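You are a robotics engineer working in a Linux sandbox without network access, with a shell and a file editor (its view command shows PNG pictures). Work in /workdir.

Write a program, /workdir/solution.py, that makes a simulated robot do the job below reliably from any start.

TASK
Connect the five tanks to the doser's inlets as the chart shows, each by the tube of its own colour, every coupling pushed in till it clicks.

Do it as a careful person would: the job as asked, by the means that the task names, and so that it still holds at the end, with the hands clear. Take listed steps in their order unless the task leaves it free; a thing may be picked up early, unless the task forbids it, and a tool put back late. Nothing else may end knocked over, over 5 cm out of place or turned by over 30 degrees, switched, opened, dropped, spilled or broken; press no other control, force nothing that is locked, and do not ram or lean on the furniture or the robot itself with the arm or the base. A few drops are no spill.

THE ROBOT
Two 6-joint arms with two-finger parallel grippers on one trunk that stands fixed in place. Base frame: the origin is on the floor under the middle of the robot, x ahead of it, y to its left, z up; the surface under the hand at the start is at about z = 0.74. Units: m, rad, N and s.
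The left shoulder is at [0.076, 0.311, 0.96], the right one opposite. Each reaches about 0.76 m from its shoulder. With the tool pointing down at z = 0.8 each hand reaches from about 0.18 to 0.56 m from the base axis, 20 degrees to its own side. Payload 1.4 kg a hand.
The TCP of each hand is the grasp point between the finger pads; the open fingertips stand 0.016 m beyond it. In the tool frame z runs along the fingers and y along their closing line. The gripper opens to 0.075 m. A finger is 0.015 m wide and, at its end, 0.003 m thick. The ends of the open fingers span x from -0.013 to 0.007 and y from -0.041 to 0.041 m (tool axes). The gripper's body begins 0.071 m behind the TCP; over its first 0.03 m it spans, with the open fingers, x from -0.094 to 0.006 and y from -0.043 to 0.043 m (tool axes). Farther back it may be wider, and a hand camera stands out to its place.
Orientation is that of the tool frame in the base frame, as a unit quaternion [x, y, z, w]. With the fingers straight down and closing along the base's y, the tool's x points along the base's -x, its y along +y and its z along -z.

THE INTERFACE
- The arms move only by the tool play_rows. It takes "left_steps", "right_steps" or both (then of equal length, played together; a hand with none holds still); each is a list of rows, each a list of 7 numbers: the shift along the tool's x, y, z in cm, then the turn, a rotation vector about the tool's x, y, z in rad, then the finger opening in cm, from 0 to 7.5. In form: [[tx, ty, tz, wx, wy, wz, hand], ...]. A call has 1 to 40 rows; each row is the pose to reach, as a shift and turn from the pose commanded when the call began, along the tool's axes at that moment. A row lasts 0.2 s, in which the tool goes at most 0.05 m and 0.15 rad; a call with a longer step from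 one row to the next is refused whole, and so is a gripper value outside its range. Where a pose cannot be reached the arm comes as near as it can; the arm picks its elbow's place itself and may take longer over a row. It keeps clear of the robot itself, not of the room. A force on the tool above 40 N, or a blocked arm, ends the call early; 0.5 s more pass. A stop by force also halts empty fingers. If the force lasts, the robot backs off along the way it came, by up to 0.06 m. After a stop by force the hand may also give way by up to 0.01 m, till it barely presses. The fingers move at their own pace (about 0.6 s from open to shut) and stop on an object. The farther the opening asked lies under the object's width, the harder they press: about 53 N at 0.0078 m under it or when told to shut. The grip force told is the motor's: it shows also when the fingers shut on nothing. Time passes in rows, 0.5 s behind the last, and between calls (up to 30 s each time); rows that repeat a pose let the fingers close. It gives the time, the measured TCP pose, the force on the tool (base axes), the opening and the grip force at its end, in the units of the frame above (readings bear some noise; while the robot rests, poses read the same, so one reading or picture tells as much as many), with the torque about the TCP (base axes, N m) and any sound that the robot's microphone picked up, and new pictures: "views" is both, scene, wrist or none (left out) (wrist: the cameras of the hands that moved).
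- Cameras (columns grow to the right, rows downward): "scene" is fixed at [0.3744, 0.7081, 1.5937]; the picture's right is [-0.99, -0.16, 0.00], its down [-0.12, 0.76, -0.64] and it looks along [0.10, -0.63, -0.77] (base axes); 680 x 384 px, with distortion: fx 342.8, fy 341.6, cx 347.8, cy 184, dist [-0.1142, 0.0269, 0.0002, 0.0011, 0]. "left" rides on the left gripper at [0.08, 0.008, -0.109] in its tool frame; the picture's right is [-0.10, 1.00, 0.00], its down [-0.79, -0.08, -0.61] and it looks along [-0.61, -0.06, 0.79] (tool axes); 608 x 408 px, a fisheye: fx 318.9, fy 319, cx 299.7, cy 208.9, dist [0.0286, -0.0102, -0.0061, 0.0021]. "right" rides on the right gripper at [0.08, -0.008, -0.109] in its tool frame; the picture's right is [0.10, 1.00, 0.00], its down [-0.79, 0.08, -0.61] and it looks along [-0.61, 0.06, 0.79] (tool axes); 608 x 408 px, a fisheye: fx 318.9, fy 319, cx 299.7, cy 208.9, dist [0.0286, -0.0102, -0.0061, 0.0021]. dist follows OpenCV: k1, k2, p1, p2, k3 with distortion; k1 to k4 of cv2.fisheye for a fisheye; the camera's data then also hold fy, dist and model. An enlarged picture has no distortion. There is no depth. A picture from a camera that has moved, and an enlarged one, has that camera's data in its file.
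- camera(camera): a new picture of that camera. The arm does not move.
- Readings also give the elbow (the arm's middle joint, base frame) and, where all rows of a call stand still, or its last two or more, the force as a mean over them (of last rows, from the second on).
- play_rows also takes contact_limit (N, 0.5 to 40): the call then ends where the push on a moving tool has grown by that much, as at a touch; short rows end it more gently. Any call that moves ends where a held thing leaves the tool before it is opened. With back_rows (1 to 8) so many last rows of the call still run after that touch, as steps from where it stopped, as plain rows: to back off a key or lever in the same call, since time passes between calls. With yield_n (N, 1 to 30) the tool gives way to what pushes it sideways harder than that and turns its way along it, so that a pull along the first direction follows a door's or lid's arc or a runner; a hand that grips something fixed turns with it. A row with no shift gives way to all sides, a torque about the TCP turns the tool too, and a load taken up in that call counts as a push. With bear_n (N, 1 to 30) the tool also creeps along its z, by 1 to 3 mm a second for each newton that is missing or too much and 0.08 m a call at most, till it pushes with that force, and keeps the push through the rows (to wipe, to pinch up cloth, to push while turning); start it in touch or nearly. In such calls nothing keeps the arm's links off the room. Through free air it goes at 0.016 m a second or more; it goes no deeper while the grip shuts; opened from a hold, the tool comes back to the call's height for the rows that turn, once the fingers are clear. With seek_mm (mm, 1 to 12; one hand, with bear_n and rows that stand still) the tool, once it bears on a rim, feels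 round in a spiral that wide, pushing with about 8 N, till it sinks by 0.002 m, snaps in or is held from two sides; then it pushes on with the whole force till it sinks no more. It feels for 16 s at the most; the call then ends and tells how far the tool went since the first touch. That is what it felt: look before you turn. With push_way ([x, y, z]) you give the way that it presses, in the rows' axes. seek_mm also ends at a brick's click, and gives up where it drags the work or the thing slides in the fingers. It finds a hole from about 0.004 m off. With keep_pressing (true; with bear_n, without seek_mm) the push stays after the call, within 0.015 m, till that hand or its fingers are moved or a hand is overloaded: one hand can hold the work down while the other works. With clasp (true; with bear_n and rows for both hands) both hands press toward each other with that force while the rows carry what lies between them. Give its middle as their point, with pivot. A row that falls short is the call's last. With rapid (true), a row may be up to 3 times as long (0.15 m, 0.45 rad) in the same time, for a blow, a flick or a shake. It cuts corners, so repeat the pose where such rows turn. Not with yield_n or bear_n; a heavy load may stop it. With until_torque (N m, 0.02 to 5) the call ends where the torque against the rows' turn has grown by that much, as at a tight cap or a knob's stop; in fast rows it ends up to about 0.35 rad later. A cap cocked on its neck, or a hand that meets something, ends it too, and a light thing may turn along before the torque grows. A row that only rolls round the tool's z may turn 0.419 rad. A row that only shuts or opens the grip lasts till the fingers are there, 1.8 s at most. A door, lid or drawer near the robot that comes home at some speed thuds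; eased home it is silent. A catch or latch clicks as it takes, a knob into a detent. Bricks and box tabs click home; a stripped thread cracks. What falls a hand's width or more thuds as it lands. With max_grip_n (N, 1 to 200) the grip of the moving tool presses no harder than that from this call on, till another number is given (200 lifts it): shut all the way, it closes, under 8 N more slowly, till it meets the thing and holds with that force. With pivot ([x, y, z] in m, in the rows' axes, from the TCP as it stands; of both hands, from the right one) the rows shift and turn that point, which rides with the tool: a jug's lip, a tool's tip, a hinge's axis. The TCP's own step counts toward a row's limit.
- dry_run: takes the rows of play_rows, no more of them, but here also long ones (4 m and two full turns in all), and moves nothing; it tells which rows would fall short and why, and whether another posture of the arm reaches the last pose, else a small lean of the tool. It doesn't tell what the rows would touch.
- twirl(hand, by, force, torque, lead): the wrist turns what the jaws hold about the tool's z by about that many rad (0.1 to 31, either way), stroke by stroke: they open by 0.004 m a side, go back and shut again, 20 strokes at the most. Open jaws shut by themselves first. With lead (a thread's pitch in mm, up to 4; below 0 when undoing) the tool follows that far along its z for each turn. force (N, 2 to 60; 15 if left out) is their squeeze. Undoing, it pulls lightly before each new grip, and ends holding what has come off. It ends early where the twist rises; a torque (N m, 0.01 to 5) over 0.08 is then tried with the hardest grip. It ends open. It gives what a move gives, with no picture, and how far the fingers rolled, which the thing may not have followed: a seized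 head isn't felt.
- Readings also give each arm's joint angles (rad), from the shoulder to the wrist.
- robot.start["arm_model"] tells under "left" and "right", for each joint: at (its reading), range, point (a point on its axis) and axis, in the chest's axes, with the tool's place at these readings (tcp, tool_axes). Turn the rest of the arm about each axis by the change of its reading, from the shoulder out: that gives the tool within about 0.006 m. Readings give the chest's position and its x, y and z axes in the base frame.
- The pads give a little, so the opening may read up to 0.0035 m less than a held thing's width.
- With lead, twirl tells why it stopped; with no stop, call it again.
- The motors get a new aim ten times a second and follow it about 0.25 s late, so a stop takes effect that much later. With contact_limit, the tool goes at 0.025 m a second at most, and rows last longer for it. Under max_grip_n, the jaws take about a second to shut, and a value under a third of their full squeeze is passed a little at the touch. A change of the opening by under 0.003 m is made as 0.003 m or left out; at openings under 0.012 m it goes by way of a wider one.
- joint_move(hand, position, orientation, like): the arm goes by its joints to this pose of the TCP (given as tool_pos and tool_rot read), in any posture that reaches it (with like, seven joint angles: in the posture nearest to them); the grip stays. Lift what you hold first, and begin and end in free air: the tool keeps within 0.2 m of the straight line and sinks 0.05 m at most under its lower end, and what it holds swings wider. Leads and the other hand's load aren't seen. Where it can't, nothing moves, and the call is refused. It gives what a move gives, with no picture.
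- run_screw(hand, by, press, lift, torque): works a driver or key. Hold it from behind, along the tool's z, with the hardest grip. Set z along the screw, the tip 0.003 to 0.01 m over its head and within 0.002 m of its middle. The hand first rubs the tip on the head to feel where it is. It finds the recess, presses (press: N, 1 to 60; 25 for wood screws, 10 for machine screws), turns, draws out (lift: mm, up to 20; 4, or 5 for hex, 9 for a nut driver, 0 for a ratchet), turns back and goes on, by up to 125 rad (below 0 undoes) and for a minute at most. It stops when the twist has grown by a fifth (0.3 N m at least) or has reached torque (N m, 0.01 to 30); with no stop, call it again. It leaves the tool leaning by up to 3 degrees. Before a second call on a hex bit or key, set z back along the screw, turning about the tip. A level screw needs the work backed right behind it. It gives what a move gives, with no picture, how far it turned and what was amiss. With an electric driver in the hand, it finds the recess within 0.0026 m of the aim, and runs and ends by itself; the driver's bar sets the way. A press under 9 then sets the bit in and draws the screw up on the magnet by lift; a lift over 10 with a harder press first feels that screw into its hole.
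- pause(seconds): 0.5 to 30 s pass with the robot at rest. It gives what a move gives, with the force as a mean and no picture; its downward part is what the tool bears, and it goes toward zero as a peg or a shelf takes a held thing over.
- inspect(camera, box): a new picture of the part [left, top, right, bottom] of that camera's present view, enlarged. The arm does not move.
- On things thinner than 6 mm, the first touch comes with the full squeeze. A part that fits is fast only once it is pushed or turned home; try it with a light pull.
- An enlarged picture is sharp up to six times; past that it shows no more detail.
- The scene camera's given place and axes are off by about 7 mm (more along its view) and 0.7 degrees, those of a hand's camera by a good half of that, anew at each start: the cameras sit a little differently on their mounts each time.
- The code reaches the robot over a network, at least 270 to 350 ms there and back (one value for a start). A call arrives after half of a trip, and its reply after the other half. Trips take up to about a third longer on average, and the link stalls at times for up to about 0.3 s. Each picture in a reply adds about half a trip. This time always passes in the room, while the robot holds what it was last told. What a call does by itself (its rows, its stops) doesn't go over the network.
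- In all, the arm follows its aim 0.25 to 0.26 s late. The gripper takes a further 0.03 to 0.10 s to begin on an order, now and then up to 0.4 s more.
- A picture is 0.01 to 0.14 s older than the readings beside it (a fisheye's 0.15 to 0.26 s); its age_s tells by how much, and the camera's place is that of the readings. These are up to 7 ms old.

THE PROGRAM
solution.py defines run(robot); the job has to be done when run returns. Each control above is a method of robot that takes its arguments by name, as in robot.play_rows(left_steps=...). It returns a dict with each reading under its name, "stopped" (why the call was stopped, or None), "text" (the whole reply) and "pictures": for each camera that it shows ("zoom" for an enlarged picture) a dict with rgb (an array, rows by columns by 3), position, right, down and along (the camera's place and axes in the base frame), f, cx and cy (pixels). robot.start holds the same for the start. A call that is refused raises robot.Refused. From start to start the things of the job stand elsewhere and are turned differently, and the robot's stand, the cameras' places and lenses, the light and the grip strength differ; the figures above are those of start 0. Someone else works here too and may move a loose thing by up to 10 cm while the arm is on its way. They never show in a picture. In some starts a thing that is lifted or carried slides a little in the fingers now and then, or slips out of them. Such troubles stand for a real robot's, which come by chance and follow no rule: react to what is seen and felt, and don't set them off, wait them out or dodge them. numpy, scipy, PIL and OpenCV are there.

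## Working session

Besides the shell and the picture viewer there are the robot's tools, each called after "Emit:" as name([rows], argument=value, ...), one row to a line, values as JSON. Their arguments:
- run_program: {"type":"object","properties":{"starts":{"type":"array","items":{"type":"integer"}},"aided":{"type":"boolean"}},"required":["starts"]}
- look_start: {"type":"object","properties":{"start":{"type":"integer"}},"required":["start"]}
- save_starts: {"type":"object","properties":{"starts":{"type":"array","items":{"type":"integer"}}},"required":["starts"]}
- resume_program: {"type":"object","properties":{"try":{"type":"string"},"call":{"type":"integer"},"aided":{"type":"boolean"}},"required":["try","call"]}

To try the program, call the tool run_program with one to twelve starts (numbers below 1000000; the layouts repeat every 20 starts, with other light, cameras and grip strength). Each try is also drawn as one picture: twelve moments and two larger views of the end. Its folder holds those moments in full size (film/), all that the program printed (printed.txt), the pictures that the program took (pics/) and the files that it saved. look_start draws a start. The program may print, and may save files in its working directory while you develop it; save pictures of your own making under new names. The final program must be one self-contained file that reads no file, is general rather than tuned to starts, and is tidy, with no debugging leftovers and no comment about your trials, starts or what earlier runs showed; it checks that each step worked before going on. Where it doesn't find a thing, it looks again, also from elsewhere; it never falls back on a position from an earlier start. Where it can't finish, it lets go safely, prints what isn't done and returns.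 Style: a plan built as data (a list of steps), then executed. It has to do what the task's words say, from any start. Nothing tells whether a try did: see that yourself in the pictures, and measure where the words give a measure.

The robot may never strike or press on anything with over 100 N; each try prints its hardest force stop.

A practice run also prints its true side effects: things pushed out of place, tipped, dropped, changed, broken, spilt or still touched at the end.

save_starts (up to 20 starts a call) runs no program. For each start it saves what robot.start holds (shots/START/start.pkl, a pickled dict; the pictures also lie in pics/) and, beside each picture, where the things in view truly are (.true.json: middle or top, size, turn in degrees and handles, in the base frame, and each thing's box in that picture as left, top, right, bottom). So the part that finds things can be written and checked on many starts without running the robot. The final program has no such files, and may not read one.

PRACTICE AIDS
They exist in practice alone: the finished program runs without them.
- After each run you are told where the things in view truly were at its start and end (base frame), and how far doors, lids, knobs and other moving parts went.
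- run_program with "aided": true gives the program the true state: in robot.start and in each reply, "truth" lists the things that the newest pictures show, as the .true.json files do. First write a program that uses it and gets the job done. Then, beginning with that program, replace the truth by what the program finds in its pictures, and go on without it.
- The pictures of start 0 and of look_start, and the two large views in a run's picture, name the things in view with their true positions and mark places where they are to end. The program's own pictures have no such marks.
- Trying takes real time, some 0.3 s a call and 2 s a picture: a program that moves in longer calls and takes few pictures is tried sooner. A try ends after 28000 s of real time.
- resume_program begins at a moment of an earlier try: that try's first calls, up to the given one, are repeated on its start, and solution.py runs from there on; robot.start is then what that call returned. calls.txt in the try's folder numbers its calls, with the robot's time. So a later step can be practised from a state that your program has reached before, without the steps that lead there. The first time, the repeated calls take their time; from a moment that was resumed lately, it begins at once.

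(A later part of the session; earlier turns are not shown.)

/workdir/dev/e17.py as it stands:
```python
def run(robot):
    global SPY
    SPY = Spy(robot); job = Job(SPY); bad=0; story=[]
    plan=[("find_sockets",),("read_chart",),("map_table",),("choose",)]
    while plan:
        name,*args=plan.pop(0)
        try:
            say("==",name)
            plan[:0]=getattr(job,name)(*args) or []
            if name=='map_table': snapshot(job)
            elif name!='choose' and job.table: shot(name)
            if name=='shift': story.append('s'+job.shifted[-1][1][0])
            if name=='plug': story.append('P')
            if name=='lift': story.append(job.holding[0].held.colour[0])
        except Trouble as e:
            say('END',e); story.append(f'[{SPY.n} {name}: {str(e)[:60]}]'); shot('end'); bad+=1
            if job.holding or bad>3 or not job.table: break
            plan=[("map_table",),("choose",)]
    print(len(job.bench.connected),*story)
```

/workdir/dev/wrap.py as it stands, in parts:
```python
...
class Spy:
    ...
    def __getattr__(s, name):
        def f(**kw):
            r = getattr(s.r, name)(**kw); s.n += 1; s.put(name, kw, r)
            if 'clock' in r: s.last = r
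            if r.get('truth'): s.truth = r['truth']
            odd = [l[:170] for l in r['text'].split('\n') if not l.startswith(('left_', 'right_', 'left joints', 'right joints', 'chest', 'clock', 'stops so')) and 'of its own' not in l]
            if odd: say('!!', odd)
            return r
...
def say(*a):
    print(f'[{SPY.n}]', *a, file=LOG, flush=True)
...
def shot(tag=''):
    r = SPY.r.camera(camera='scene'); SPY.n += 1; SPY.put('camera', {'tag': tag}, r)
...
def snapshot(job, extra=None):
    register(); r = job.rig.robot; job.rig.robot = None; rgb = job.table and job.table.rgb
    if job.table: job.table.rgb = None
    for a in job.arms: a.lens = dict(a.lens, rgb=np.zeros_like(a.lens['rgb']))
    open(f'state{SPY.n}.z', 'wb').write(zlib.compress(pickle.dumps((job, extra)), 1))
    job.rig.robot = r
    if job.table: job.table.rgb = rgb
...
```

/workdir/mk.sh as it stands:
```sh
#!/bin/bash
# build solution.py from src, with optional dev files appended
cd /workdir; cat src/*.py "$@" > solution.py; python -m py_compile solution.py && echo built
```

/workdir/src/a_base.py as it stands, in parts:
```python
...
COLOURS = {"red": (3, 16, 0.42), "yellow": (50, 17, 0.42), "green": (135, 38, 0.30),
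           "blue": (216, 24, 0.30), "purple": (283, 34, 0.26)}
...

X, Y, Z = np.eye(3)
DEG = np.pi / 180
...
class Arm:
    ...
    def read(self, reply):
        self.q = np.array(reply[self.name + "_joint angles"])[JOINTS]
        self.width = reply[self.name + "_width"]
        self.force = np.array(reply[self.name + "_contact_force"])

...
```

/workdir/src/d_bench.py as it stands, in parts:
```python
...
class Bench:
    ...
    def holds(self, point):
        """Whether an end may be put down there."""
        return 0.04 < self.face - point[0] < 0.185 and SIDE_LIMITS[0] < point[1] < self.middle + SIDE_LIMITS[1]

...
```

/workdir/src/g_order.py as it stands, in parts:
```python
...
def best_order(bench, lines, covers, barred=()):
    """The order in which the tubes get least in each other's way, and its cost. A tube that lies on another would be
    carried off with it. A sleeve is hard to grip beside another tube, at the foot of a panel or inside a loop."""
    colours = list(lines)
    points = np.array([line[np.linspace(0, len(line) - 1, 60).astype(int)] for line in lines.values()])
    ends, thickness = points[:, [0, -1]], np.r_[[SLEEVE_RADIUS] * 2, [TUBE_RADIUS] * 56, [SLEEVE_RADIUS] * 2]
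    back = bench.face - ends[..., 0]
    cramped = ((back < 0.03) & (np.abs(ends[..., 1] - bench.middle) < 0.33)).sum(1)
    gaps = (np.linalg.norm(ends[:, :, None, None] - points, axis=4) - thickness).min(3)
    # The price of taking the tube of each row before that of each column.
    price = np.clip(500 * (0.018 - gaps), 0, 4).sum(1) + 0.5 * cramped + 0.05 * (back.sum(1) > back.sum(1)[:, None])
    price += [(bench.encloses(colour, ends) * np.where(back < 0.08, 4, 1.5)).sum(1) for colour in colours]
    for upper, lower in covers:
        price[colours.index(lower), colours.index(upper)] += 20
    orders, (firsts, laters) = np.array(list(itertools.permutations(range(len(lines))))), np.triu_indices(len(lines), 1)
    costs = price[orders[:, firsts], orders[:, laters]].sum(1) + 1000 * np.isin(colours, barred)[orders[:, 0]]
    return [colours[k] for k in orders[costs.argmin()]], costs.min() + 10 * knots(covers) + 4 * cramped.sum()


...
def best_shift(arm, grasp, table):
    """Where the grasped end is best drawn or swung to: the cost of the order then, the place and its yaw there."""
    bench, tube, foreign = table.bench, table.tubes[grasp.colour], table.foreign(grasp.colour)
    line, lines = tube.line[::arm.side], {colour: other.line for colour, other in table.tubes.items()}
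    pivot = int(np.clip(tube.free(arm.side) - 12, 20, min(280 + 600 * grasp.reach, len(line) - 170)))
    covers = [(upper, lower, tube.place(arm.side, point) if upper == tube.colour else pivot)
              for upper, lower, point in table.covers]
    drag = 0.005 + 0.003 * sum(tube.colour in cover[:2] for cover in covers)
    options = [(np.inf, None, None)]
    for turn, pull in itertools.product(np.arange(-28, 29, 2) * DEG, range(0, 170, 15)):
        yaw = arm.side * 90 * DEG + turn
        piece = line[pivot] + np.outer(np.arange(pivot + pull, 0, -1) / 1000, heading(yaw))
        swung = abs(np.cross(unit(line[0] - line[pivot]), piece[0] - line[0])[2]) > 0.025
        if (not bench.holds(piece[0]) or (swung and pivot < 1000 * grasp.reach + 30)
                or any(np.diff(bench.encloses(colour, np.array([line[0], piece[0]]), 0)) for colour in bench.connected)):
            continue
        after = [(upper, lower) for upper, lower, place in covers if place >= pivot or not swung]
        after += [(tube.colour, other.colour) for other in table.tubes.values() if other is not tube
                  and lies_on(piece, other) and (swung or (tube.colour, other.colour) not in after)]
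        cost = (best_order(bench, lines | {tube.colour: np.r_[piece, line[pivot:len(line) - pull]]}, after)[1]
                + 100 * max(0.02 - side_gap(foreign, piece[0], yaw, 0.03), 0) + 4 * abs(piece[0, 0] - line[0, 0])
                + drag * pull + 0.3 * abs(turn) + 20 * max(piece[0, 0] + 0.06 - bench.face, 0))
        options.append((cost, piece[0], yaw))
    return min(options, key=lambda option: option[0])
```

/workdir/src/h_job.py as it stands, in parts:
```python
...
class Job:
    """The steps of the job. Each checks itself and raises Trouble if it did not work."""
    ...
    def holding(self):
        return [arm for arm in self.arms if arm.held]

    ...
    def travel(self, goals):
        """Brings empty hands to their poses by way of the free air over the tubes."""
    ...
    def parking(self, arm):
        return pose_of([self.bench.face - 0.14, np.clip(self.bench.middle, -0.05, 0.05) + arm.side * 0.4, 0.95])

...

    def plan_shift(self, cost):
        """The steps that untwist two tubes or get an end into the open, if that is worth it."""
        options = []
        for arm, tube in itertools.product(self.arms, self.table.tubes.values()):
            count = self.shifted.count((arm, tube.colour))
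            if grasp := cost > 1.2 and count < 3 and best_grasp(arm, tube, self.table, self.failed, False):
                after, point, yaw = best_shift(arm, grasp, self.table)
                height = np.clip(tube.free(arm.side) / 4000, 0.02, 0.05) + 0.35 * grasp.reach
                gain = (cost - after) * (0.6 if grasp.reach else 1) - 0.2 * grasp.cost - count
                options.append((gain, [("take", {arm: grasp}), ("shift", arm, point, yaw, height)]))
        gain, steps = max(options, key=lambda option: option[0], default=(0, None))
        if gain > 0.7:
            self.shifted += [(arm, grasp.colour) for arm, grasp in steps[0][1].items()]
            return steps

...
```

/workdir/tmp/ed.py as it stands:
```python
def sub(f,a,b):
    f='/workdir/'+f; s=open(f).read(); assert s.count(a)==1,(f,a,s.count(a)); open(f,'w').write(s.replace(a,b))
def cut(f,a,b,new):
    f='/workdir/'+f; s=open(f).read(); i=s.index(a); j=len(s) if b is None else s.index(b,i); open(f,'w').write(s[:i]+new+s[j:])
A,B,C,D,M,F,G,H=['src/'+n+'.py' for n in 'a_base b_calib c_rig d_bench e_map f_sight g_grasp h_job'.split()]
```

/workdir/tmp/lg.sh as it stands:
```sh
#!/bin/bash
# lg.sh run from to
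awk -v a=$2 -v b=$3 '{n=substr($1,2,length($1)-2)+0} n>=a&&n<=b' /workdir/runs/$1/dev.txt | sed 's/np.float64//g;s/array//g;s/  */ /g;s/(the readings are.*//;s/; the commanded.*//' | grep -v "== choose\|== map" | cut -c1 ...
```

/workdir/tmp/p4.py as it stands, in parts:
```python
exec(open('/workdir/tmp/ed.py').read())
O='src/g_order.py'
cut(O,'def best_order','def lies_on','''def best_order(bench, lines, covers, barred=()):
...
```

```bash
cd /workdir && cat tmp/w10.py | head -60; cat tmp/maps.py; cat tmp/film.py; cat tmp/off.py
```

```text
exec(open('tmp/off.py').read())
from multiprocessing import Pool
def one(s):
    m,arms=table_at(FIRST[s],21); b=m.bench; im=draw_x(m,str(s)); t0=time.time()
    j=Job.__new__(Job); j.arms,j.bench,j.table,j.failed,j.shifted=arms,b,m,[],[]
    st=j.choose(); im=np.ascontiguousarray(im)
    o,cost=best_order(b,{c:t.line for c,t in m.tubes.items()},[c[:2] for c in m.covers])
    for a,g in st[0][1].items():
        cv2.drawMarker(im,(m.cells(g.point)[::-1]-[70,65]).tolist(),(255,255,255),0,18,2)
        if st[1][0]=='shift': cv2.arrowedLine(im,*(m.cells(np.array([m.tubes[g.colour].spot(a.side,0)[0],st[1][2]]))[:,::-1]-[70,65]).tolist(),(255,255,0),2)
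    return im,f"{s} {''.join(k[0] for k in o)} {cost:.1f} {st[1][0]} "+' '.join(f'{g.colour[0]}{a.name[0].upper()} r{g.reach*100:.0f} c{g.cost:.1f}' for a,g in st[0][1].items())+f' {time.time()-t0:.0f}s'
R=Pool(2).map(one,range(20)); ims=[r[0] for r in R]
for r in R: print(r[1])
save('a.jpg',cv2.resize(np.hstack([np.vstack(ims[:10]),np.vstack(ims[10:])]),None,fx=.65,fy=.65,interpolation=cv2.INTER_AREA))
exec(open('tmp/off.py').read())
# maps.py run [a:b] scale
import zlib,types
run=sys.argv[1]; L,arms,bench=load(run); ims=[]
ns=sorted(int(os.path.basename(f)[5:-2]) for f in glob.glob(f'runs/{run}/state*.z'))
if len(sys.argv)>2: ns=ns[slice(*[int(v) if v else None for v in sys.argv[2].split(':')])]
class U(pickle.Unpickler):
    def find_class(s,m,n): return globals()[n] if n in globals() and isinstance(globals()[n],type) else super().find_class(m,n)
import io
def state(run,n): return U(io.BytesIO(zlib.decompress(open(f'runs/{run}/state{n}.z','rb').read()))).load()[0]
for n in ns:
    job=state(run,n); ks=[k for k in looks(L) if n-8<k<=n and L[k][0]!='camera']
    m=TableMap(job.bench,[v for k in ks for v in views_at(L,arms,k)]); ims.append(draw_x(m,str(n)))
if len(ims)%2: ims.append(ims[0]*0)
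h=len(ims)//2; sc=float(sys.argv[3]) if len(sys.argv)>3 else .75
save('a.jpg',cv2.resize(np.hstack([np.vstack(ims[:h]),np.vstack(ims[h:])]),None,fx=sc,fy=sc,interpolation=cv2.INTER_AREA))
exec(open('tmp/off.py').read())
# film.py run sel cols scale : sel = 'scene' or list of call numbers
run=sys.argv[1]; L=read_log(run); ims=[]; cols=int(sys.argv[3]); sc=float(sys.argv[4])
sel=sys.argv[2]
ns=[n for n,(nm,kw,r) in enumerate(L) if n and 'scene' in r['pictures']] if sel.startswith('scene') else list(map(int,sel.split(',')))
if ':' in sel: ns=ns[slice(*[int(v) if v else None for v in sel.split(':')[1:]])]
for n in ns:
    for k,p in L[n][2]['pictures'].items():
        im=pic(p)['rgb']
        im=im[70:384,215:470] if k=='scene' else im[::-1,::-1]
        if k=='scene': im=np.ascontiguousarray(np.rot90(im,-1)); f=sc*400/im.shape[1]
        else: f=sc*400/im.shape[1]
        im=cv2.resize(im,None,fx=f,fy=f,interpolation=cv2.INTER_CUBIC if f>1 else cv2.INTER_AREA); cv2.putText(im,f"{n} {L[n][1].get('tag','')}",(4,16),0,.55,(255,0,0),2); ims.append(im)
H=max(i.shape[0] for i in ims);W=max(i.shape[1] for i in ims)
ims=[np.pad(i,((0,H-i.shape[0]),(0,W-i.shape[1]),(0,0))) for i in ims]
while len(ims)%cols: ims.append(ims[0]*0)
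save('a.jpg',np.vstack([np.hstack(ims[r:r+cols]) for r in range(0,len(ims),cols)]))
import pickle,sys,time,glob,os
for f in sorted(glob.glob('/workdir/src/*.py')): exec(compile(open(f).read(),f,'exec'))
np.set_printoptions(precision=1,suppress=True,linewidth=220)
def read_log(run):
    L=[]; f=open(f'/workdir/runs/{run}/log.pkl','rb')
    while True:
        try: L.append(pickle.load(f))
        except EOFError: break
    return L
def clean(h):
    parts=cv2.connectedComponents(h.astype(np.uint8))[1]; return (np.isin(parts,parts[-1])&(parts>0)).astype(np.float32)
def pic(p): return dict(p,rgb=cv2.imdecode(p['rgb'],1))
def load(run,calrun=None):
    L=read_log(run); st=dict(read_log(calrun)[0][2] if calrun else L[0][2]); st['pictures']={k:pic(p) for k,p in st['pictures'].items()}
    arms=[Arm(h,st) for h in('left','right')]; bench=None
    c=f'/workdir/runs/{calrun or run}/cal.pkl'
    if os.path.exists(c):
        C=pickle.load(open(c,'rb'))
        for a,e,b,h in zip(arms,C[0],C[2],C[3]): a.error,a.balance,a.hidden=e,b,clean(h)
        rows={k:Row(k,v[:3]) for k,v in C[1].items()}
        for k in rows: rows[k].values=C[1][k]
        bench=Bench(rows)
    return L,arms,bench
def views_at(L,arms,n):
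    k=n
    while 'clock' not in L[k][2]: k-=1
    for a in arms: a.read(L[k][2])
    name,kw,r=L[n]
    return [View(a,pic(r['pictures'][key])) for a in arms for key in (['zoom'] if kw.get('camera')==a.name and name=='inspect' else [a.name]) if key in r['pictures']]
def looks(L): return [n for n,(name,kw,r) in enumerate(L) if n and r['pictures']]
def save(name,rgb): cv2.imwrite('/workdir/tmp/'+name,np.clip(rgb,0,255).astype(np.uint8)[...,::-1])
def draw_map(m):
    im=np.clip(m.rgb*1.1,0,255).astype(np.uint8).copy()
    for i,t in enumerate(m.tubes.values()):
        for c in m.cells(t.line)[::6]: im[c[0],c[1]]=0
        for sd in t.loose:
            p,y=t.spot(sd,0); cv2.line(im,*m.cells(np.array([p,p+0.04*heading(y)]))[:,::-1].tolist(),(0,0,0),1)
        cv2.putText(im,f'{t.colour[0]}{t.covered}:{len(t.line)}',(10+i*90,20),0,.6,(255,255,0),1)
    return im
FIRST={s:f'022_start{s}' for s in (0,1,2,3,4,6,7,8,9,11,13,15)}|{s:f'023_start{s}' for s in (14,16,17,18,19)}|{s:f'021_start{s}' for s in (5,10,12)}
def table_at(run,n,plugged=()):
    L,arms,bench=load(run); ns=[k for k in looks(L) if k<=n and L[k][0]=='play_rows'][-2:]
    for i,c in enumerate(COLOURS): bench.numbers[c,'rack']=[3,1,0,2,4][i]; bench.numbers[c,'doser']=[4,0,1,3,2][i]
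    bench.plugged={(c,k) for c in plugged for k in PITCH}
    return TableMap(bench,[v for k in ns for v in views_at(L,arms,k)]),arms
BGR=dict(red=(255,0,0),yellow=(200,160,0),green=(0,140,0),blue=(0,0,255),purple=(170,0,200))
def draw_x(m,tag=''):
    im=np.clip(m.rgb*1.15,0,255).astype(np.uint8).copy()
    for t in m.tubes.values():
        for sd in t.loose:
            p,y=t.spot(sd,0); cv2.line(im,*m.cells(np.array([p+0.03*heading(y),p+0.05*heading(y)]))[:,::-1].tolist(),(0,0,0),1)
    for c,_,p in m.covers: cv2.circle(im,m.cells(p)[::-1].tolist(),11,BGR[c],2)
    cv2.putText(im,tag,(75,90),0,.8,(255,0,0),2)
    return im[65:,70:1070]
```

```bash
cd /workdir && cat > tmp/p5.py <<'EOF'
exec(open('/workdir/tmp/ed.py').read())
O='src/g_order.py'
sub(O,"back < 0.03)","back < 0.026)")
sub(O,"""        if (not bench.holds(piece[0]) or (swung and pivot < 1000 * grasp.reach + 30)
""","""        if (not bench.holds(piece[0]) or (swung and pivot < 1000 * grasp.reach + 30) or not (swung or pull > 15)
""")
sub(O,"""        cost = (best_order(bench, lines | {tube.colour: np.r_[piece, line[pivot:len(line) - pull]]}, after)[1]
""","""        cost = (max(best_order(bench, lines | {tube.colour: np.r_[piece, line[pivot:len(line) - drawn]]}, after)[1]
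                    for drawn in {0, pull})
""")
sub(H,"""    def plan_shift(self, cost):""","""    def park(self):
        self.travel({arm: self.parking(arm) for arm in self.arms})

    def recover(self):
        \"\"\"The steps that lead on after a setback.\"\"\"
        for arm in self.holding:
            if not arm.holds:
                arm.held = None
        if self.digits is None:
            return PLAN
        if len(self.bench.numbers) < 2 * len(COLOURS):
            return PLAN[1:]
        return [("lay",)] * bool(self.holding) + PLAN[2:]

    def plan_shift(self, cost):""")
sub(A,"X, Y, Z = np.eye(3)","""PLAN = [("find_sockets",), ("read_chart",), ("map_table",), ("choose",), ("park",)]
SETBACKS = 8

X, Y, Z = np.eye(3)""")
open('/workdir/src/i_run.py','w').write('''

def run(robot):
    job, plan, setbacks = Job(robot), list(PLAN), 0
    while plan and setbacks <= SETBACKS:
        name, *arguments = plan.pop(0)
        try:
            plan[:0] = getattr(job, name)(*arguments) or []
        except Trouble as trouble:
            print(f"{name}: {trouble}")
            setbacks += 1
            plan = list(job.recover())
''')
EOF
python tmp/p5.py
cat > dev/e18.py <<'EOF'
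STORY = []
STEPS = 'find_sockets read_chart map_table choose take shift lay lift regrasp present plug park'.split()
DEPTH = [0]
def stepper(name):
    f = getattr(Job, name)
    def g(job, *a, **k):
        if DEPTH[0]: return f(job, *a, **k)
        DEPTH[0] += 1; say('==', name)
        try: r = f(job, *a, **k)
        except Trouble as e:
            say('END', e); STORY.append(f'[{SPY.n} {name}: {str(e)[:60]}]'); shot('end'); raise
        finally: DEPTH[0] -= 1
        if name == 'map_table': snapshot(job)
        elif name != 'choose' and job.table: shot(name)
        if name == 'shift': STORY.append('s' + job.shifted[-1][1][0])
        if name == 'plug': STORY.append('P')
        if name == 'lay': STORY.append('L')
        if name == 'lift': STORY.append(job.holding[0].held.colour[0])
        STORY.job = job
        return r
    setattr(Job, name, g)
class Story(list): job = None
STORY = Story()
for n in STEPS: stepper(n)
real_run, real_print = run, print
def print(*a, **k):
    if 'file' in k: real_print(*a, **k)
def run(robot):
    global SPY
    SPY = Spy(robot)
    try: real_run(SPY)
    except Exception: STORY.append(traceback.format_exc()[-600:])
    real_print(len(STORY.job.bench.connected) if STORY.job else None, SPY.n, *STORY)
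EOF
./mk.sh dev/wrap.py dev/e18.py; nproc; python tmp/w10.py
```

```text
built
2
0 gpbyr 11.3 shift gL r0 c2.5 2s
1 gypbr 68.7 shift yL r8 c2.7 2s
2 byrgp 4.7 shift gL r0 c0.0 2s
3 yrbgp 72.7 shift yL r0 c10.3 3s
4 gbpyr 10.1 shift bL r23 c6.1 2s
5 bpygr 2.1 shift yL r0 c0.5 2s
6 rgybp 10.9 shift gL r14 c4.0 2s
7 rybpg 53.3 shift rR r0 c0.4 2s
8 pgryb 15.2 shift yL r8 c3.1 2s
9 gpyrb 13.8 shift yL r0 c1.0 2s
10 rybpg 8.8 shift gL r0 c0.0 2s
11 bpryg 2.0 lift bL r0 c0.0 bR r0 c0.4 3s
12 ygbpr 4.3 shift yL r0 c1.0 2s
13 pybgr 6.5 shift gL r22 c4.7 2s
14 brgyp 40.9 shift gL r11 c3.6 3s
15 ybprg 87.9 shift yR r0 c0.4 2s
16 yprbg 4.3 lift pL r0 c-1.0 pR r0 c1.1 2s
17 rpygb 3.4 shift gL r0 c0.0 2s
18 rygpb 12.4 shift rR r9 c3.7 2s
19 pyrbg 5.2 lift pL r0 c-1.0 pR r0 c0.4 3s
```

Emit:
run_program(starts=[0,2,4,6,8,9,11,13], aided=true)

```text
start 0: the program ran to its end; ended at 1077 s after 609 calls; force stops 1, the hardest at 40 N; side effects: none; picture: runs/026_start0/film.png
truly, at the start (base frame, m): green tube middle [0.478, -0.095, 0.743]; green coupling middle [0.483, 0.198, 0.747], turned -1.0 degrees; green coupling middle [0.471, -0.388, 0.747], turned -1.0 degrees; yellow tube middle [0.446, 0.011, 0.744]; yellow coupling middle [0.467, 0.302, 0.747], turned -2.0 degrees; yellow coupling middle [0.407, -0.279, 0.747], turned -6.0 degrees; blue tube middle [0.382, -0.088, 0.743]; blue coupling middle [0.33, 0.195, 0.747], turned 24.0 degrees; blue coupling middle [0.388, -0.38, 0.747], turned 3.0 degrees; red tube middle [0.438, -0.001, 0.743]; red coupling middle [0.409, 0.287, 0.747], turned -1.0 degrees; red coupling middle [0.454, -0.287, 0.747], turned -10.0 degrees; purple tube middle [0.382, 0.16, 0.744]; purple coupling middle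 [0.421, 0.45, 0.747], turned -7.0 degrees; purple coupling middle [0.348, -0.13, 0.747], turned -4.0 degrees
truly, at the end (base frame, m): green tube middle [0.375, 0.126, 0.765]; green coupling middle [0.494, 0.319, 0.79], turned -89.0 degrees; green coupling middle [0.494, -0.065, 0.79], turned 90.0 degrees; yellow tube middle [0.357, 0.124, 0.763]; yellow coupling middle [0.494, 0.267, 0.79], turned -90.0 degrees; yellow coupling middle [0.494, -0.015, 0.79], turned 90.0 degrees; blue tube middle [0.374, 0.024, 0.765]; blue coupling middle [0.494, 0.215, 0.79], turned -90.0 degrees; blue coupling middle [0.494, -0.165, 0.79], turned 90.0 degrees; red tube middle [0.373, -0.024, 0.769]; red coupling middle [0.494, 0.163, 0.79], turned -90.0 degrees; red coupling middle [0.494, -0.215, 0.79], turned 90.0 degrees; purple tube middle [0.353, 0.002, 0.758]; purple coupling middle [0.494, 0.111, 0.79], turned -90.0 degrees; purple coupling middle [0.494, -0.115, 0.79], turned 90.0 degrees
5 609 sg sy sy p P P sr b P P g P P [397 map_table: a pose was out of reach] y P P r P P

start 2: the program ran to its end; ended at 1211 s after 709 calls; force stops 1, the hardest at 40 N; side effects: none; picture: runs/026_start2/film.png
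truly, at the start (base frame, m): green tube middle [0.341, 0.034, 0.744]; green coupling middle [0.291, 0.318, 0.748], turned 25.0 degrees; green coupling middle [0.349, -0.259, 0.748], turned 2.0 degrees; yellow tube middle [0.393, 0.085, 0.743]; yellow coupling middle [0.398, 0.378, 0.747], turned -1.0 degrees; yellow coupling middle [0.389, -0.208, 0.747], turned -1.0 degrees; blue tube middle [0.271, 0.031, 0.743]; blue coupling middle [0.262, 0.325, 0.747], turned 2.0 degrees; blue coupling middle [0.279, -0.261, 0.747], turned 2.0 degrees; red tube middle [0.43, 0.126, 0.743]; red coupling middle [0.433, 0.419, 0.747], turned -1.0 degrees; red coupling middle [0.427, -0.167, 0.747], turned -1.0 degrees; purple tube middle [0.323, 0.272, 0.743]; purple coupling middle [0.339, 0.564, 0.747], turned -3.0 degrees; purple coupling middle [0.311, -0.02, 0.747], turned -3.0 degrees; filter column middle [0.338, -0.679, 0.782], turned -180.0 degrees
truly, at the end (base frame, m): green tube middle [0.324, 0.219, 0.767]; green coupling middle [0.444, 0.419, 0.79], turned -90.0 degrees; green coupling middle [0.444, 0.035, 0.79], turned 90.0 degrees; yellow tube middle [0.313, 0.223, 0.762]; yellow coupling middle [0.444, 0.367, 0.79], turned -89.0 degrees; yellow coupling middle [0.444, 0.085, 0.79], turned 90.0 degrees; blue tube middle [0.324, 0.125, 0.764]; blue coupling middle [0.444, 0.315, 0.79], turned -90.0 degrees; blue coupling middle [0.444, -0.065, 0.79], turned 90.0 degrees; red tube middle [0.324, 0.075, 0.762]; red coupling middle [0.444, 0.263, 0.79], turned -90.0 degrees; red coupling middle [0.444, -0.115, 0.79], turned 91.0 degrees; purple tube middle [0.302, 0.096, 0.761]; purple coupling middle [0.444, 0.211, 0.79], turned -90.0 degrees; purple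 coupling middle [0.444, -0.015, 0.79], turned 90.0 degrees; filter column middle [0.338, -0.679, 0.782], turned -180.0 degrees
5 709 sg p [79 regrasp: a pose was out of reach] L sr r P P b [296 plug: the blue coupling is not clearly seen in the hand] L sb b P P p P P y P P g P P

start 4: the program ran to its end; ended at 1392 s after 767 calls; force stops 2, the hardest at 45 N; side effects: none; picture: runs/026_start4/film.png
truly, at the start (base frame, m): green tube middle [0.428, -0.006, 0.745]; green coupling middle [0.379, 0.283, 0.748], turned 13.0 degrees; green coupling middle [0.45, -0.298, 0.747], turned 0.0 degrees; yellow tube middle [0.459, 0.142, 0.743]; yellow coupling middle [0.46, 0.431, 0.747], turned -12.0 degrees; yellow coupling middle [0.465, -0.15, 0.747], turned -4.0 degrees; blue tube middle [0.45, 0.014, 0.744]; blue coupling middle [0.496, 0.302, 0.747], turned -3.0 degrees; blue coupling middle [0.397, -0.273, 0.747], turned -9.0 degrees; red tube middle [0.395, 0.105, 0.743]; red coupling middle [0.394, 0.398, 0.747], turned 3.0 degrees; red coupling middle [0.402, -0.188, 0.747], turned 1.0 degrees; purple tube middle [0.355, 0.09, 0.743]; purple coupling middle [0.361, 0.383, 0.747], turned -1.0 degrees; purple coupling middle [0.35, -0.203, 0.747], turned -1.0 degrees; filter column middle [0.388, -0.729, 0.782], turned -180.0 degrees
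truly, at the end (base frame, m): green tube middle [0.375, 0.171, 0.763]; green coupling middle [0.494, 0.369, 0.79], turned -90.0 degrees; green coupling middle [0.493, -0.015, 0.79], turned 90.0 degrees; yellow tube middle [0.357, 0.173, 0.763]; yellow coupling middle [0.494, 0.317, 0.79], turned -90.0 degrees; yellow coupling middle [0.494, 0.035, 0.79], turned 91.0 degrees; blue tube middle [0.377, 0.075, 0.766]; blue coupling middle [0.494, 0.265, 0.79], turned 91.0 degrees; blue coupling middle [0.494, -0.115, 0.79], turned -91.0 degrees; red tube middle [0.372, 0.026, 0.771]; red coupling middle [0.494, 0.213, 0.79], turned -90.0 degrees; red coupling middle [0.494, -0.165, 0.79], turned 91.0 degrees; purple tube middle [0.352, 0.052, 0.761]; purple coupling middle [0.494, 0.161, 0.79], turned -90.0 degrees; purple coupling middle [0.494, -0.065, 0.79], turned 90.0 degrees; filter column middle [0.388, -0.729, 0.782], turned -180.0 degrees
5 767 g P P [139 take: the left hand missed its tube] [172 take: the left hand missed its tube] [204 take: the left hand missed its tube] [235 take: the left hand missed its tube] [267 take: the left hand missed its tube] [299 take: the left hand missed its tube] [331 take: the left hand missed its tube] [364 take: the left hand missed its tube] sy b P P p P P y P P r P P

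start 6: the program ran to its end; ended at 1080 s after 623 calls; force stops 0; side effects: none; picture: runs/026_start6/film.png
truly, at the start (base frame, m): green tube middle [0.402, -0.026, 0.743]; green coupling middle [0.446, 0.262, 0.748], turned -11.0 degrees; green coupling middle [0.383, -0.318, 0.747], turned -4.0 degrees; yellow tube middle [0.432, 0.151, 0.743]; yellow coupling middle [0.426, 0.442, 0.747], turned -1.0 degrees; yellow coupling middle [0.418, -0.14, 0.747], turned -3.0 degrees; blue tube middle [0.268, 0.133, 0.743]; blue coupling middle [0.273, 0.426, 0.747], turned -1.0 degrees; blue coupling middle [0.263, -0.16, 0.747], turned -1.0 degrees; red tube middle [0.397, 0.021, 0.745]; red coupling middle [0.376, 0.308, 0.747], turned -8.0 degrees; red coupling middle [0.463, -0.263, 0.747], turned 10.0 degrees; purple tube middle [0.313, 0.12, 0.743]; purple coupling middle [0.316, 0.413, 0.747], turned 0.0 degrees; purple coupling middle [0.312, -0.173, 0.747], turned 0.0 degrees; filter column middle [0.338, -0.729, 0.782], turned -180.0 degrees
truly, at the end (base frame, m): green tube middle [0.326, 0.168, 0.768]; green coupling middle [0.444, 0.369, 0.79], turned 90.0 degrees; green coupling middle [0.444, -0.015, 0.79], turned -90.0 degrees; yellow tube middle [0.307, 0.175, 0.761]; yellow coupling middle [0.444, 0.317, 0.79], turned -90.0 degrees; yellow coupling middle [0.444, 0.035, 0.79], turned 90.0 degrees; blue tube middle [0.323, 0.076, 0.769]; blue coupling middle [0.444, 0.265, 0.79], turned -90.0 degrees; blue coupling middle [0.444, -0.115, 0.79], turned 90.0 degrees; red tube middle [0.325, 0.025, 0.767]; red coupling middle [0.444, 0.213, 0.79], turned 90.0 degrees; red coupling middle [0.444, -0.165, 0.79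], turned -90.0 degrees; purple tube middle [0.303, 0.048, 0.758]; purple coupling middle [0.444, 0.161, 0.79], turned -90.0 degrees; purple coupling middle [0.444, -0.065, 0.79], turned 90.0 degrees; filter column middle [0.338, -0.729, 0.782], turned -180.0 degrees
5 623 sg sy sy p P P r P P y P P g P P b [527 regrasp: the right hand missed its tube] L b P P

start 8: the program ran to its end; ended at 629 s after 376 calls; force stops 1, the hardest at 57 N; side effects: purple feed a is still touched; purple feed b is still touched; picture: runs/026_start8/film.png
truly, at the start (base frame, m): green tube middle [0.345, -0.043, 0.744]; green coupling middle [0.339, 0.25, 0.747], turned 1.0 degrees; green coupling middle [0.361, -0.336, 0.748], turned 7.0 degrees; yellow tube middle [0.376, -0.146, 0.743]; yellow coupling middle [0.439, 0.14, 0.747], turned -12.0 degrees; yellow coupling middle [0.314, -0.433, 0.747], turned -12.0 degrees; blue tube middle [0.291, -0.054, 0.743]; blue coupling middle [0.274, 0.238, 0.747], turned 3.0 degrees; blue coupling middle [0.309, -0.347, 0.747], turned 3.0 degrees; red tube middle [0.368, 0.035, 0.744]; red coupling middle [0.372, 0.328, 0.747], turned -1.0 degrees; red coupling middle [0.367, -0.258, 0.748], turned 1.0 degrees; purple tube middle [0.319, 0.097, 0.744]; purple coupling middle [0.304, 0.388, 0.748], turned 0.0 degrees; purple coupling middle [0.401, -0.176, 0.748], turned 34.0 degrees
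truly, at the end (base frame, m): green tube middle [0.348, -0.043, 0.744]; green coupling middle [0.339, 0.25, 0.748], turned 1.0 degrees; green coupling middle [0.363, -0.335, 0.748], turned 2.0 degrees; yellow tube middle [0.386, -0.006, 0.743]; yellow coupling middle [0.381, 0.284, 0.748], turned 3.0 degrees; yellow coupling middle [0.344, -0.293, 0.748], turned -12.0 degrees; blue tube middle [0.276, -0.057, 0.743]; blue coupling middle [0.273, 0.234, 0.748], turned -9.0 degrees; blue coupling middle [0.328, -0.344, 0.748], turned 12.0 degrees; red tube middle [0.367, 0.036, 0.744]; red coupling middle [0.371, 0.329, 0.748], turned -5.0 degrees; red coupling middle [0.37, -0.257, 0.748], turned 4.0 degrees; purple tube middle [0.243, -0.003, 0.776]; purple coupling middle [0.269, 0.255, 0.815], turned -26.0 degrees; purple coupling middle [0.24, -0.257, 0.826], turned 25.0 degrees
0 375 sy [78 lift: a pose was out of reach] L [120 lift: a pose was out of reach] L [162 lift: a pose was out of reach] L [204 lift: a pose was out of reach] L [246 lift: a pose was out of reach] L [288 lift: a pose was out of reach] L [328 lift: a call was refused: it found no way there; nothing moved] [332 lay: stopped in row 4 (right hand): the force on the tool passed ] L [374 lift: a pose was out of reach]

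start 9: the program ran to its end; ended at 1110 s after 600 calls; force stops 3, the hardest at 48 N; side effects: none; picture: runs/026_start9/film.png
truly, at the start (base frame, m): green tube middle [0.392, 0.04, 0.746]; green coupling middle [0.29, 0.314, 0.747], turned 23.0 degrees; green coupling middle [0.457, -0.244, 0.747], turned 6.0 degrees; yellow tube middle [0.38, 0.054, 0.744]; yellow coupling middle [0.415, 0.343, 0.747], turned 4.0 degrees; yellow coupling middle [0.342, -0.235, 0.747], turned -4.0 degrees; blue tube middle [0.265, 0.11, 0.743]; blue coupling middle [0.259, 0.403, 0.747], turned 1.0 degrees; blue coupling middle [0.271, -0.183, 0.747], turned 1.0 degrees; red tube middle [0.397, 0.252, 0.743]; red coupling middle [0.373, 0.541, 0.747], turned -2.0 degrees; red coupling middle [0.443, -0.037, 0.747], turned 8.0 degrees; purple tube middle [0.344, 0.167, 0.744]; purple coupling middle [0.336, 0.459, 0.747], turned 2.0 degrees; purple coupling middle [0.41, -0.109, 0.748], turned 34.0 degrees; filter column middle [0.338, -0.679, 0.782], turned -180.0 degrees
truly, at the end (base frame, m): green tube middle [0.327, 0.227, 0.763]; green coupling middle [0.444, 0.419, 0.79], turned -90.0 degrees; green coupling middle [0.444, 0.035, 0.79], turned 90.0 degrees; yellow tube middle [0.308, 0.225, 0.762]; yellow coupling middle [0.444, 0.367, 0.79], turned -90.0 degrees; yellow coupling middle [0.444, 0.085, 0.79], turned 91.0 degrees; blue tube middle [0.325, 0.123, 0.762]; blue coupling middle [0.444, 0.315, 0.79], turned -90.0 degrees; blue coupling middle [0.444, -0.065, 0.79], turned 90.0 degrees; red tube middle [0.327, 0.075, 0.764]; red coupling middle [0.444, 0.263, 0.79], turned 90.0 degrees; red coupling middle [0.444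, -0.115, 0.79], turned -90.0 degrees; purple tube middle [0.301, 0.102, 0.762]; purple coupling middle [0.444, 0.211, 0.79], turned -90.0 degrees; purple coupling middle [0.444, -0.015, 0.79], turned 90.0 degrees; filter column middle [0.338, -0.679, 0.782], turned -180.0 degrees
5 600 sy sp sy sr r P P b P P g P P y P P p P P

start 11: the program ran to its end; ended at 826 s after 466 calls; force stops 1, the hardest at 46 N; side effects: none; picture: runs/026_start11/film.png
truly, at the start (base frame, m): green tube middle [0.337, 0.151, 0.743]; green coupling middle [0.326, 0.444, 0.747], turned 1.0 degrees; green coupling middle [0.341, -0.141, 0.747], turned -1.0 degrees; yellow tube middle [0.411, 0.108, 0.743]; yellow coupling middle [0.394, 0.399, 0.747], turned -2.0 degrees; yellow coupling middle [0.444, -0.183, 0.747], turned 6.0 degrees; blue tube middle [0.265, 0.165, 0.743]; blue coupling middle [0.259, 0.458, 0.747], turned 1.0 degrees; blue coupling middle [0.269, -0.128, 0.747], turned 1.0 degrees; red tube middle [0.427, 0.23, 0.744]; red coupling middle [0.413, 0.522, 0.747], turned 4.0 degrees; red coupling middle [0.405, -0.061, 0.748], turned -14.0 degrees; purple tube middle [0.336, 0.217, 0.744]; purple coupling middle [0.347, 0.504, 0.747], turned 15.0 degrees; purple coupling middle [0.3, -0.07, 0.747], turned 2.0 degrees; filter column middle [0.338, -0.629, 0.782], turned -180.0 degrees
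truly, at the end (base frame, m): green tube middle [0.32, 0.274, 0.772]; green coupling middle [0.444, 0.468, 0.79], turned -88.0 degrees; green coupling middle [0.444, 0.085, 0.79], turned 89.0 degrees; yellow tube middle [0.311, 0.253, 0.76]; yellow coupling middle [0.444, 0.417, 0.79], turned -90.0 degrees; yellow coupling middle [0.444, 0.134, 0.79], turned 91.0 degrees; blue tube middle [0.324, 0.173, 0.763]; blue coupling middle [0.444, 0.365, 0.79], turned -90.0 degrees; blue coupling middle [0.444, -0.015, 0.79], turned 90.0 degrees; red tube middle [0.202, 0.285, 0.505]; red coupling middle [0.279, 0.29, 0.765], turned 74.0 degrees; red coupling middle [0.195, 0.277, 0.212], turned 54.0 degrees; purple tube middle [0.302, 0.146, 0.761]; purple coupling middle [0.444, 0.261, 0.79], turned -90.0 degrees; purple coupling middle [0.444, 0.035, 0.79], turned 91.0 degrees
4 466 b P P p P P g P P y P P [393 choose: no loose tube is seen] [402 choose: no loose tube is seen] [411 choose: no loose tube is seen] [420 choose: no loose tube is seen] [429 choose: no loose tube is seen] [438 choose: no loose tube is seen] [447 choose: no loose tube is seen] [456 choose: no loose tube is seen] [465 choose: no loose tube is seen]

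start 13: the program ran to its end; ended at 1385 s after 776 calls; force stops 1, the hardest at 42 N; side effects: none; picture: runs/026_start13/film.png
truly, at the start (base frame, m): green tube middle [0.398, -0.051, 0.745]; green coupling middle [0.416, 0.241, 0.748], turned 3.0 degrees; green coupling middle [0.369, -0.342, 0.747], turned -2.0 degrees; yellow tube middle [0.481, -0.065, 0.743]; yellow coupling middle [0.465, 0.228, 0.747], turned 3.0 degrees; yellow coupling middle [0.497, -0.358, 0.747], turned 3.0 degrees; blue tube middle [0.323, -0.003, 0.743]; blue coupling middle [0.331, 0.29, 0.747], turned -2.0 degrees; blue coupling middle [0.314, -0.296, 0.747], turned -2.0 degrees; red tube middle [0.423, 0.086, 0.743]; red coupling middle [0.436, 0.379, 0.747], turned -2.0 degrees; red coupling middle [0.41, -0.206, 0.747], turned -2.0 degrees; purple tube middle [0.375, 0.125, 0.743]; purple coupling middle [0.395, 0.417, 0.747], turned -2.0 degrees; purple coupling middle [0.368, -0.167, 0.747], turned 1.0 degrees
truly, at the end (base frame, m): green tube middle [0.375, 0.122, 0.763]; green coupling middle [0.494, 0.319, 0.79], turned -89.0 degrees; green coupling middle [0.494, -0.065, 0.79], turned 90.0 degrees; yellow tube middle [0.367, 0.113, 0.758]; yellow coupling middle [0.494, 0.267, 0.79], turned -90.0 degrees; yellow coupling middle [0.494, -0.015, 0.79], turned 91.0 degrees; blue tube middle [0.373, 0.025, 0.764]; blue coupling middle [0.494, 0.215, 0.79], turned -90.0 degrees; blue coupling middle [0.494, -0.165, 0.79], turned 90.0 degrees; red tube middle [0.369, -0.027, 0.768]; red coupling middle [0.491, 0.163, 0.79], turned -89.0 degrees; red coupling middle [0.494, -0.215, 0.79], turned 90.0 degrees; purple tube middle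 [0.352, -0.008, 0.761]; purple coupling middle [0.494, 0.111, 0.79], turned -90.0 degrees; purple coupling middle [0.494, -0.115, 0.79], turned 90.0 degrees
5 776 sg sp sb y P P b P P g P P p P P r [561 plug: the red coupling is not clearly seen in the hand] L r [609 plug: the red coupling is not clearly seen in the hand] L r [656 plug: the red coupling is not clearly seen in the hand] L r P [715 plug: the red coupling is not clearly seen in the hand] L r P
```

```bash
cd /workdir && grep -h '!!' runs/026_start{0,2,4,6,8,9,11,13}/dev.txt | grep -v "heard\|contact_limit\|the push on\|touch" | cut -c1-260 | head -40; grep -h '!!' runs/026_start0/dev.txt | cut -c1-200 | sed -n 1,6p
```

```text
[35] !! ["stopped in row 7 (left hand): the force on the tool changed by as much as was asked; the commanded pose now lies on the row's line, as far along as the tool got"]
[42] !! ["stopped in row 2 (left hand): the force on the tool changed by as much as was asked; the commanded pose now lies on the row's line, as far along as the tool got"]
[64] !! ["stopped in row 7 (left hand): the force on the tool changed by as much as was asked; the commanded pose now lies on the row's line, as far along as the tool got"]
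[71] !! ["stopped in row 2 (left hand): the force on the tool changed by as much as was asked; the commanded pose now lies on the row's line, as far along as the tool got"]
[94] !! ["stopped in row 6 (left hand): the force on the tool changed by as much as was asked; the commanded pose now lies on the row's line, as far along as the tool got"]
[101] !! ["stopped in row 4 (left hand): the force on the tool changed by as much as was asked; the commanded pose now lies on the row's line, as far along as the tool got"]
[127] !! ["stopped in row 5 (left hand): the force on the tool changed by as much as was asked; the commanded pose now lies on the row's line, as far along as the tool got"]
[128] !! ["stopped in row 5 (right hand): the force on the tool changed by as much as was asked; the commanded pose now lies on the row's line, as far along as the tool got"]
[139] !! ["stopped in row 4 (right hand): the force on the tool changed by as much as was asked; the commanded pose now lies on the row's line, as far along as the tool got"]
[153] !! ["stopped in row 6 (right hand): the force on the tool changed by as much as was asked; the commanded pose now lies on the row's line, as far along as the tool got"]
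[199] !! ["stopped in row 8 (left hand): the force on the tool changed by as much as was asked; the commanded pose now lies on the row's line, as far along as the tool got"]
[206] !! ["stopped in row 5 (left hand): the force on the tool changed by as much as was asked; the commanded pose now lies on the row's line, as far along as the tool got"]
[232] !! ["stopped in row 3 (left hand): the force on the tool changed by as much as was asked; the commanded pose now lies on the row's line, as far along as the tool got"]
[233] !! ["stopped in row 5 (left hand): the force on the tool changed by as much as was asked; the commanded pose now lies on the row's line, as far along as the tool got"]
[234] !! ["stopped in row 7 (right hand): the force on the tool changed by as much as was asked; the commanded pose now lies on the row's line, as far along as the tool got"]
[245] !! ["stopped in row 4 (left hand): the force on the tool changed by as much as was asked; the commanded pose now lies on the row's line, as far along as the tool got"]
[246] !! ["stopped in row 7 (left hand): the force on the tool changed by as much as was asked; the commanded pose now lies on the row's line, as far along as the tool got"]
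[260] !! ["stopped in row 6 (left hand): the force on the tool changed by as much as was asked; the commanded pose now lies on the row's line, as far along as the tool got"]
[310] !! ["stopped in row 6 (left hand): the force on the tool changed by as much as was asked; the commanded pose now lies on the row's line, as far along as the tool got"]
[322] !! ["stopped in row 6 (left hand): the force on the tool changed by as much as was asked; the commanded pose now lies on the row's line, as far along as the tool got"]
[337] !! ["stopped in row 4 (left hand): the force on the tool changed by as much as was asked; the commanded pose now lies on the row's line, as far along as the tool got"]
[395] !! ['right hand out of reach, approached as far as the arm can: row 9 (row 9: joint 4 at its end (1 is at the shoulder); short by 0.003 m and 0.035 rad)']
[420] !! ["stopped in row 7 (left hand): the force on the tool changed by as much as was asked; the commanded pose now lies on the row's line, as far along as the tool got"]
[421] !! ["stopped in row 6 (right hand): the force on the tool changed by as much as was asked; the commanded pose now lies on the row's line, as far along as the tool got"]
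[432] !! ["stopped in row 7 (left hand): the force on the tool changed by as much as was asked; the commanded pose now lies on the row's line, as far along as the tool got"]
[447] !! ["stopped in row 4 (left hand): the force on the tool changed by as much as was asked; the commanded pose now lies on the row's line, as far along as the tool got"]
[454] !! ["stopped in row 6 (right hand): the force on the tool changed by as much as was asked; the commanded pose now lies on the row's line, as far along as the tool got"]
[468] !! ["stopped in row 5 (right hand): the force on the tool changed by as much as was asked; the commanded pose now lies on the row's line, as far along as the tool got"]
[482] !! ['stopped in row 10 (left hand): the arm was blocked; the commanded pose is now the measured one']
[520] !! ["stopped in row 6 (left hand): the force on the tool changed by as much as was asked; the commanded pose now lies on the row's line, as far along as the tool got"]
[532] !! ["stopped in row 7 (left hand): the force on the tool changed by as much as was asked; the commanded pose now lies on the row's line, as far along as the tool got"]
[547] !! ["stopped in row 4 (left hand): the force on the tool changed by as much as was asked; the commanded pose now lies on the row's line, as far along as the tool got"]
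[35] !! ["stopped in row 4 (left hand): the force on the tool changed by as much as was asked; the commanded pose now lies on the row's line, as far along as the tool got"]
[42] !! ["stopped in row 5 (left hand): the force on the tool changed by as much as was asked; the commanded pose now lies on the row's line, as far along as the tool got"]
[68] !! ["stopped in row 4 (left hand): the force on the tool changed by as much as was asked; the commanded pose now lies on the row's line, as far along as the tool got"]
[69] !! ["stopped in row 6 (right hand): the force on the tool changed by as much as was asked; the commanded pose now lies on the row's line, as far along as the tool got"]
[77] !! ["left hand out of reach, approached as far as the arm can: row 3 (row 3: the arm would meet the robot's body; short by 0.009 m and 0.0 rad)"]
[84] !! ["stopped in row 3 (left hand): the force on the tool changed by as much as was asked; the commanded pose now lies on the row's line, as far along as the tool got"]
[85] !! ["stopped in row 7 (right hand): the force on the tool changed by as much as was asked; the commanded pose now lies on the row's line, as far along as the tool got"]
[109] !! ["stopped in row 7 (right hand): the force on the tool changed by as much as was asked; the commanded pose now lies on the row's line, as far along as the tool got"]
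[35] !! ["stopped in row 7 (left hand): the force on the tool changed by as much as was asked; the commanded pose now lies on the row's line, as far along as the tool got"]
[42] !! ["stopped in row 2 (left hand): the force on the tool changed by as much as was asked; the commanded pose now lies on the row's line, as far along as the tool got"]
[64] !! ["stopped in row 7 (left hand): the force on the tool changed by as much as was asked; the commanded pose now lies on the row's line, as far along as the tool got"]
[71] !! ["stopped in row 2 (left hand): the force on the tool changed by as much as was asked; the commanded pose now lies on the row's line, as far along as the tool got"]
[94] !! ["stopped in row 6 (left hand): the force on the tool changed by as much as was asked; the commanded pose now lies on the row's line, as far along as the tool got"]
[101] !! ["stopped in row 4 (left hand): the force on the tool changed by as much as was asked; the commanded pose now lies on the row's line, as far along as the tool got"]
```

```bash
cd /workdir && python - <<'EOF'
exec(open('tmp/ed.py').read())
sub('dev/wrap.py',"""            if odd: say('!!', odd)""","""            odd = [l.replace('approached as far as the arm can', '').replace('(1 is at the shoulder)', '') for l in odd if 'as much as was asked' not in l]
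            if odd: say('!!', odd)""")
EOF
cat > tmp/odd.sh <<'EOF'
#!/bin/bash
# odd.sh runprefix : unusual replies with the step they fell in
for d in /workdir/runs/$1*; do awk -v d=$(basename $d) '/ == /{s=$3} /!!/ && !/as much as was asked/ && !/heard/ {print d, s, $0}' $d/dev.txt; done | sed 's/, approached as far as the arm can//;s/; the commanded.*//;s/(1 is at the shoulder)//;s/_start/:/' | cut -c1-${2:-190}
EOF
chmod +x tmp/odd.sh; sed -i 's/grep -v "== choose/grep -v "as much as was\\|== choose/' tmp/lg.sh; tmp/odd.sh 026
```

```text
026:0 map_table [395] !! ['right hand out of reach: row 9 (row 9: joint 4 at its end ; short by 0.003 m and 0.035 rad)']
026:0 plug [482] !! ['stopped in row 10 (left hand): the arm was blocked
026:11 plug [100] !! ['stopped in row 11 (left hand): the arm was blocked
026:11 plug [101] !! ['stopped in row 9 (left hand): the force on the tool passed its limit at 46 N (the readings are from after the stop)
026:13 plug [293] !! ['stopped in row 12 (left hand): the force on the tool passed its limit at 42 N (the readings are from after the stop)
026:2 regrasp [77] !! ["left hand out of reach: row 3 (row 3: the arm would meet the robot's body; short by 0.009 m and 0.0 rad)"]
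026:4 plug [483] !! ['stopped in row 10 (left hand): the force on the tool passed its limit at 42 N (the readings are from after the stop)
026:4 plug [484] !! ['stopped in row 10 (left hand): the arm was blocked
026:4 plug [487] !! ['stopped in row 9 (left hand): the force on the tool passed its limit at 45 N (the readings are from after the stop)
026:8 lift [76] !! ["right hand out of reach: row 2 (row 2: the arm would meet the robot's body; short by 0.013 m and 0.035 rad)"]
026:8 lift [118] !! ["left hand out of reach: row 1 (row 1: the arm would meet the robot's body; short by 0.016 m and 0.035 rad)"]
026:8 lift [160] !! ["left hand out of reach: row 1 (row 1: the arm would meet the robot's body; short by 0.018 m and 0.035 rad)"]
026:8 lift [202] !! ["left hand out of reach: row 1 (row 1: the arm would meet the robot's body; short by 0.017 m and 0.052 rad)"]
026:8 lift [244] !! ["left hand out of reach: row 1 (row 1: the arm would meet the robot's body; short by 0.016 m and 0.035 rad)"]
026:8 lift [286] !! ["left hand out of reach: row 1 (row 1: the arm would meet the robot's body; short by 0.014 m and 0.035 rad)"]
026:8 lift [328] !! ["left hand out of reach: row 1 (row 1: the arm would meet the robot's body; short by 0.017 m and 0.052 rad)"]
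026:8 lay [332] !! ['stopped in row 4 (right hand): the force on the tool passed its limit at 57 N (the readings are from after the stop)
026:8 lift [372] !! ["left hand out of reach: row 1 (row 1: the arm would meet the robot's body; short by 0.014 m and 0.035 rad)"]
026:9 plug [201] !! ['stopped in row 10 (left hand): the arm was blocked
026:9 plug [202] !! ['stopped in row 11 (left hand): the arm was blocked
026:9 plug [203] !! ['stopped in row 9 (left hand): the force on the tool passed its limit at 48 N (the readings are from after the stop)
026:9 plug [474] !! ['stopped in row 12 (left hand): the arm was blocked
026:9 plug [573] !! ['stopped in row 8 (left hand): the force on the tool passed its limit at 44 N (the readings are from after the stop)
```

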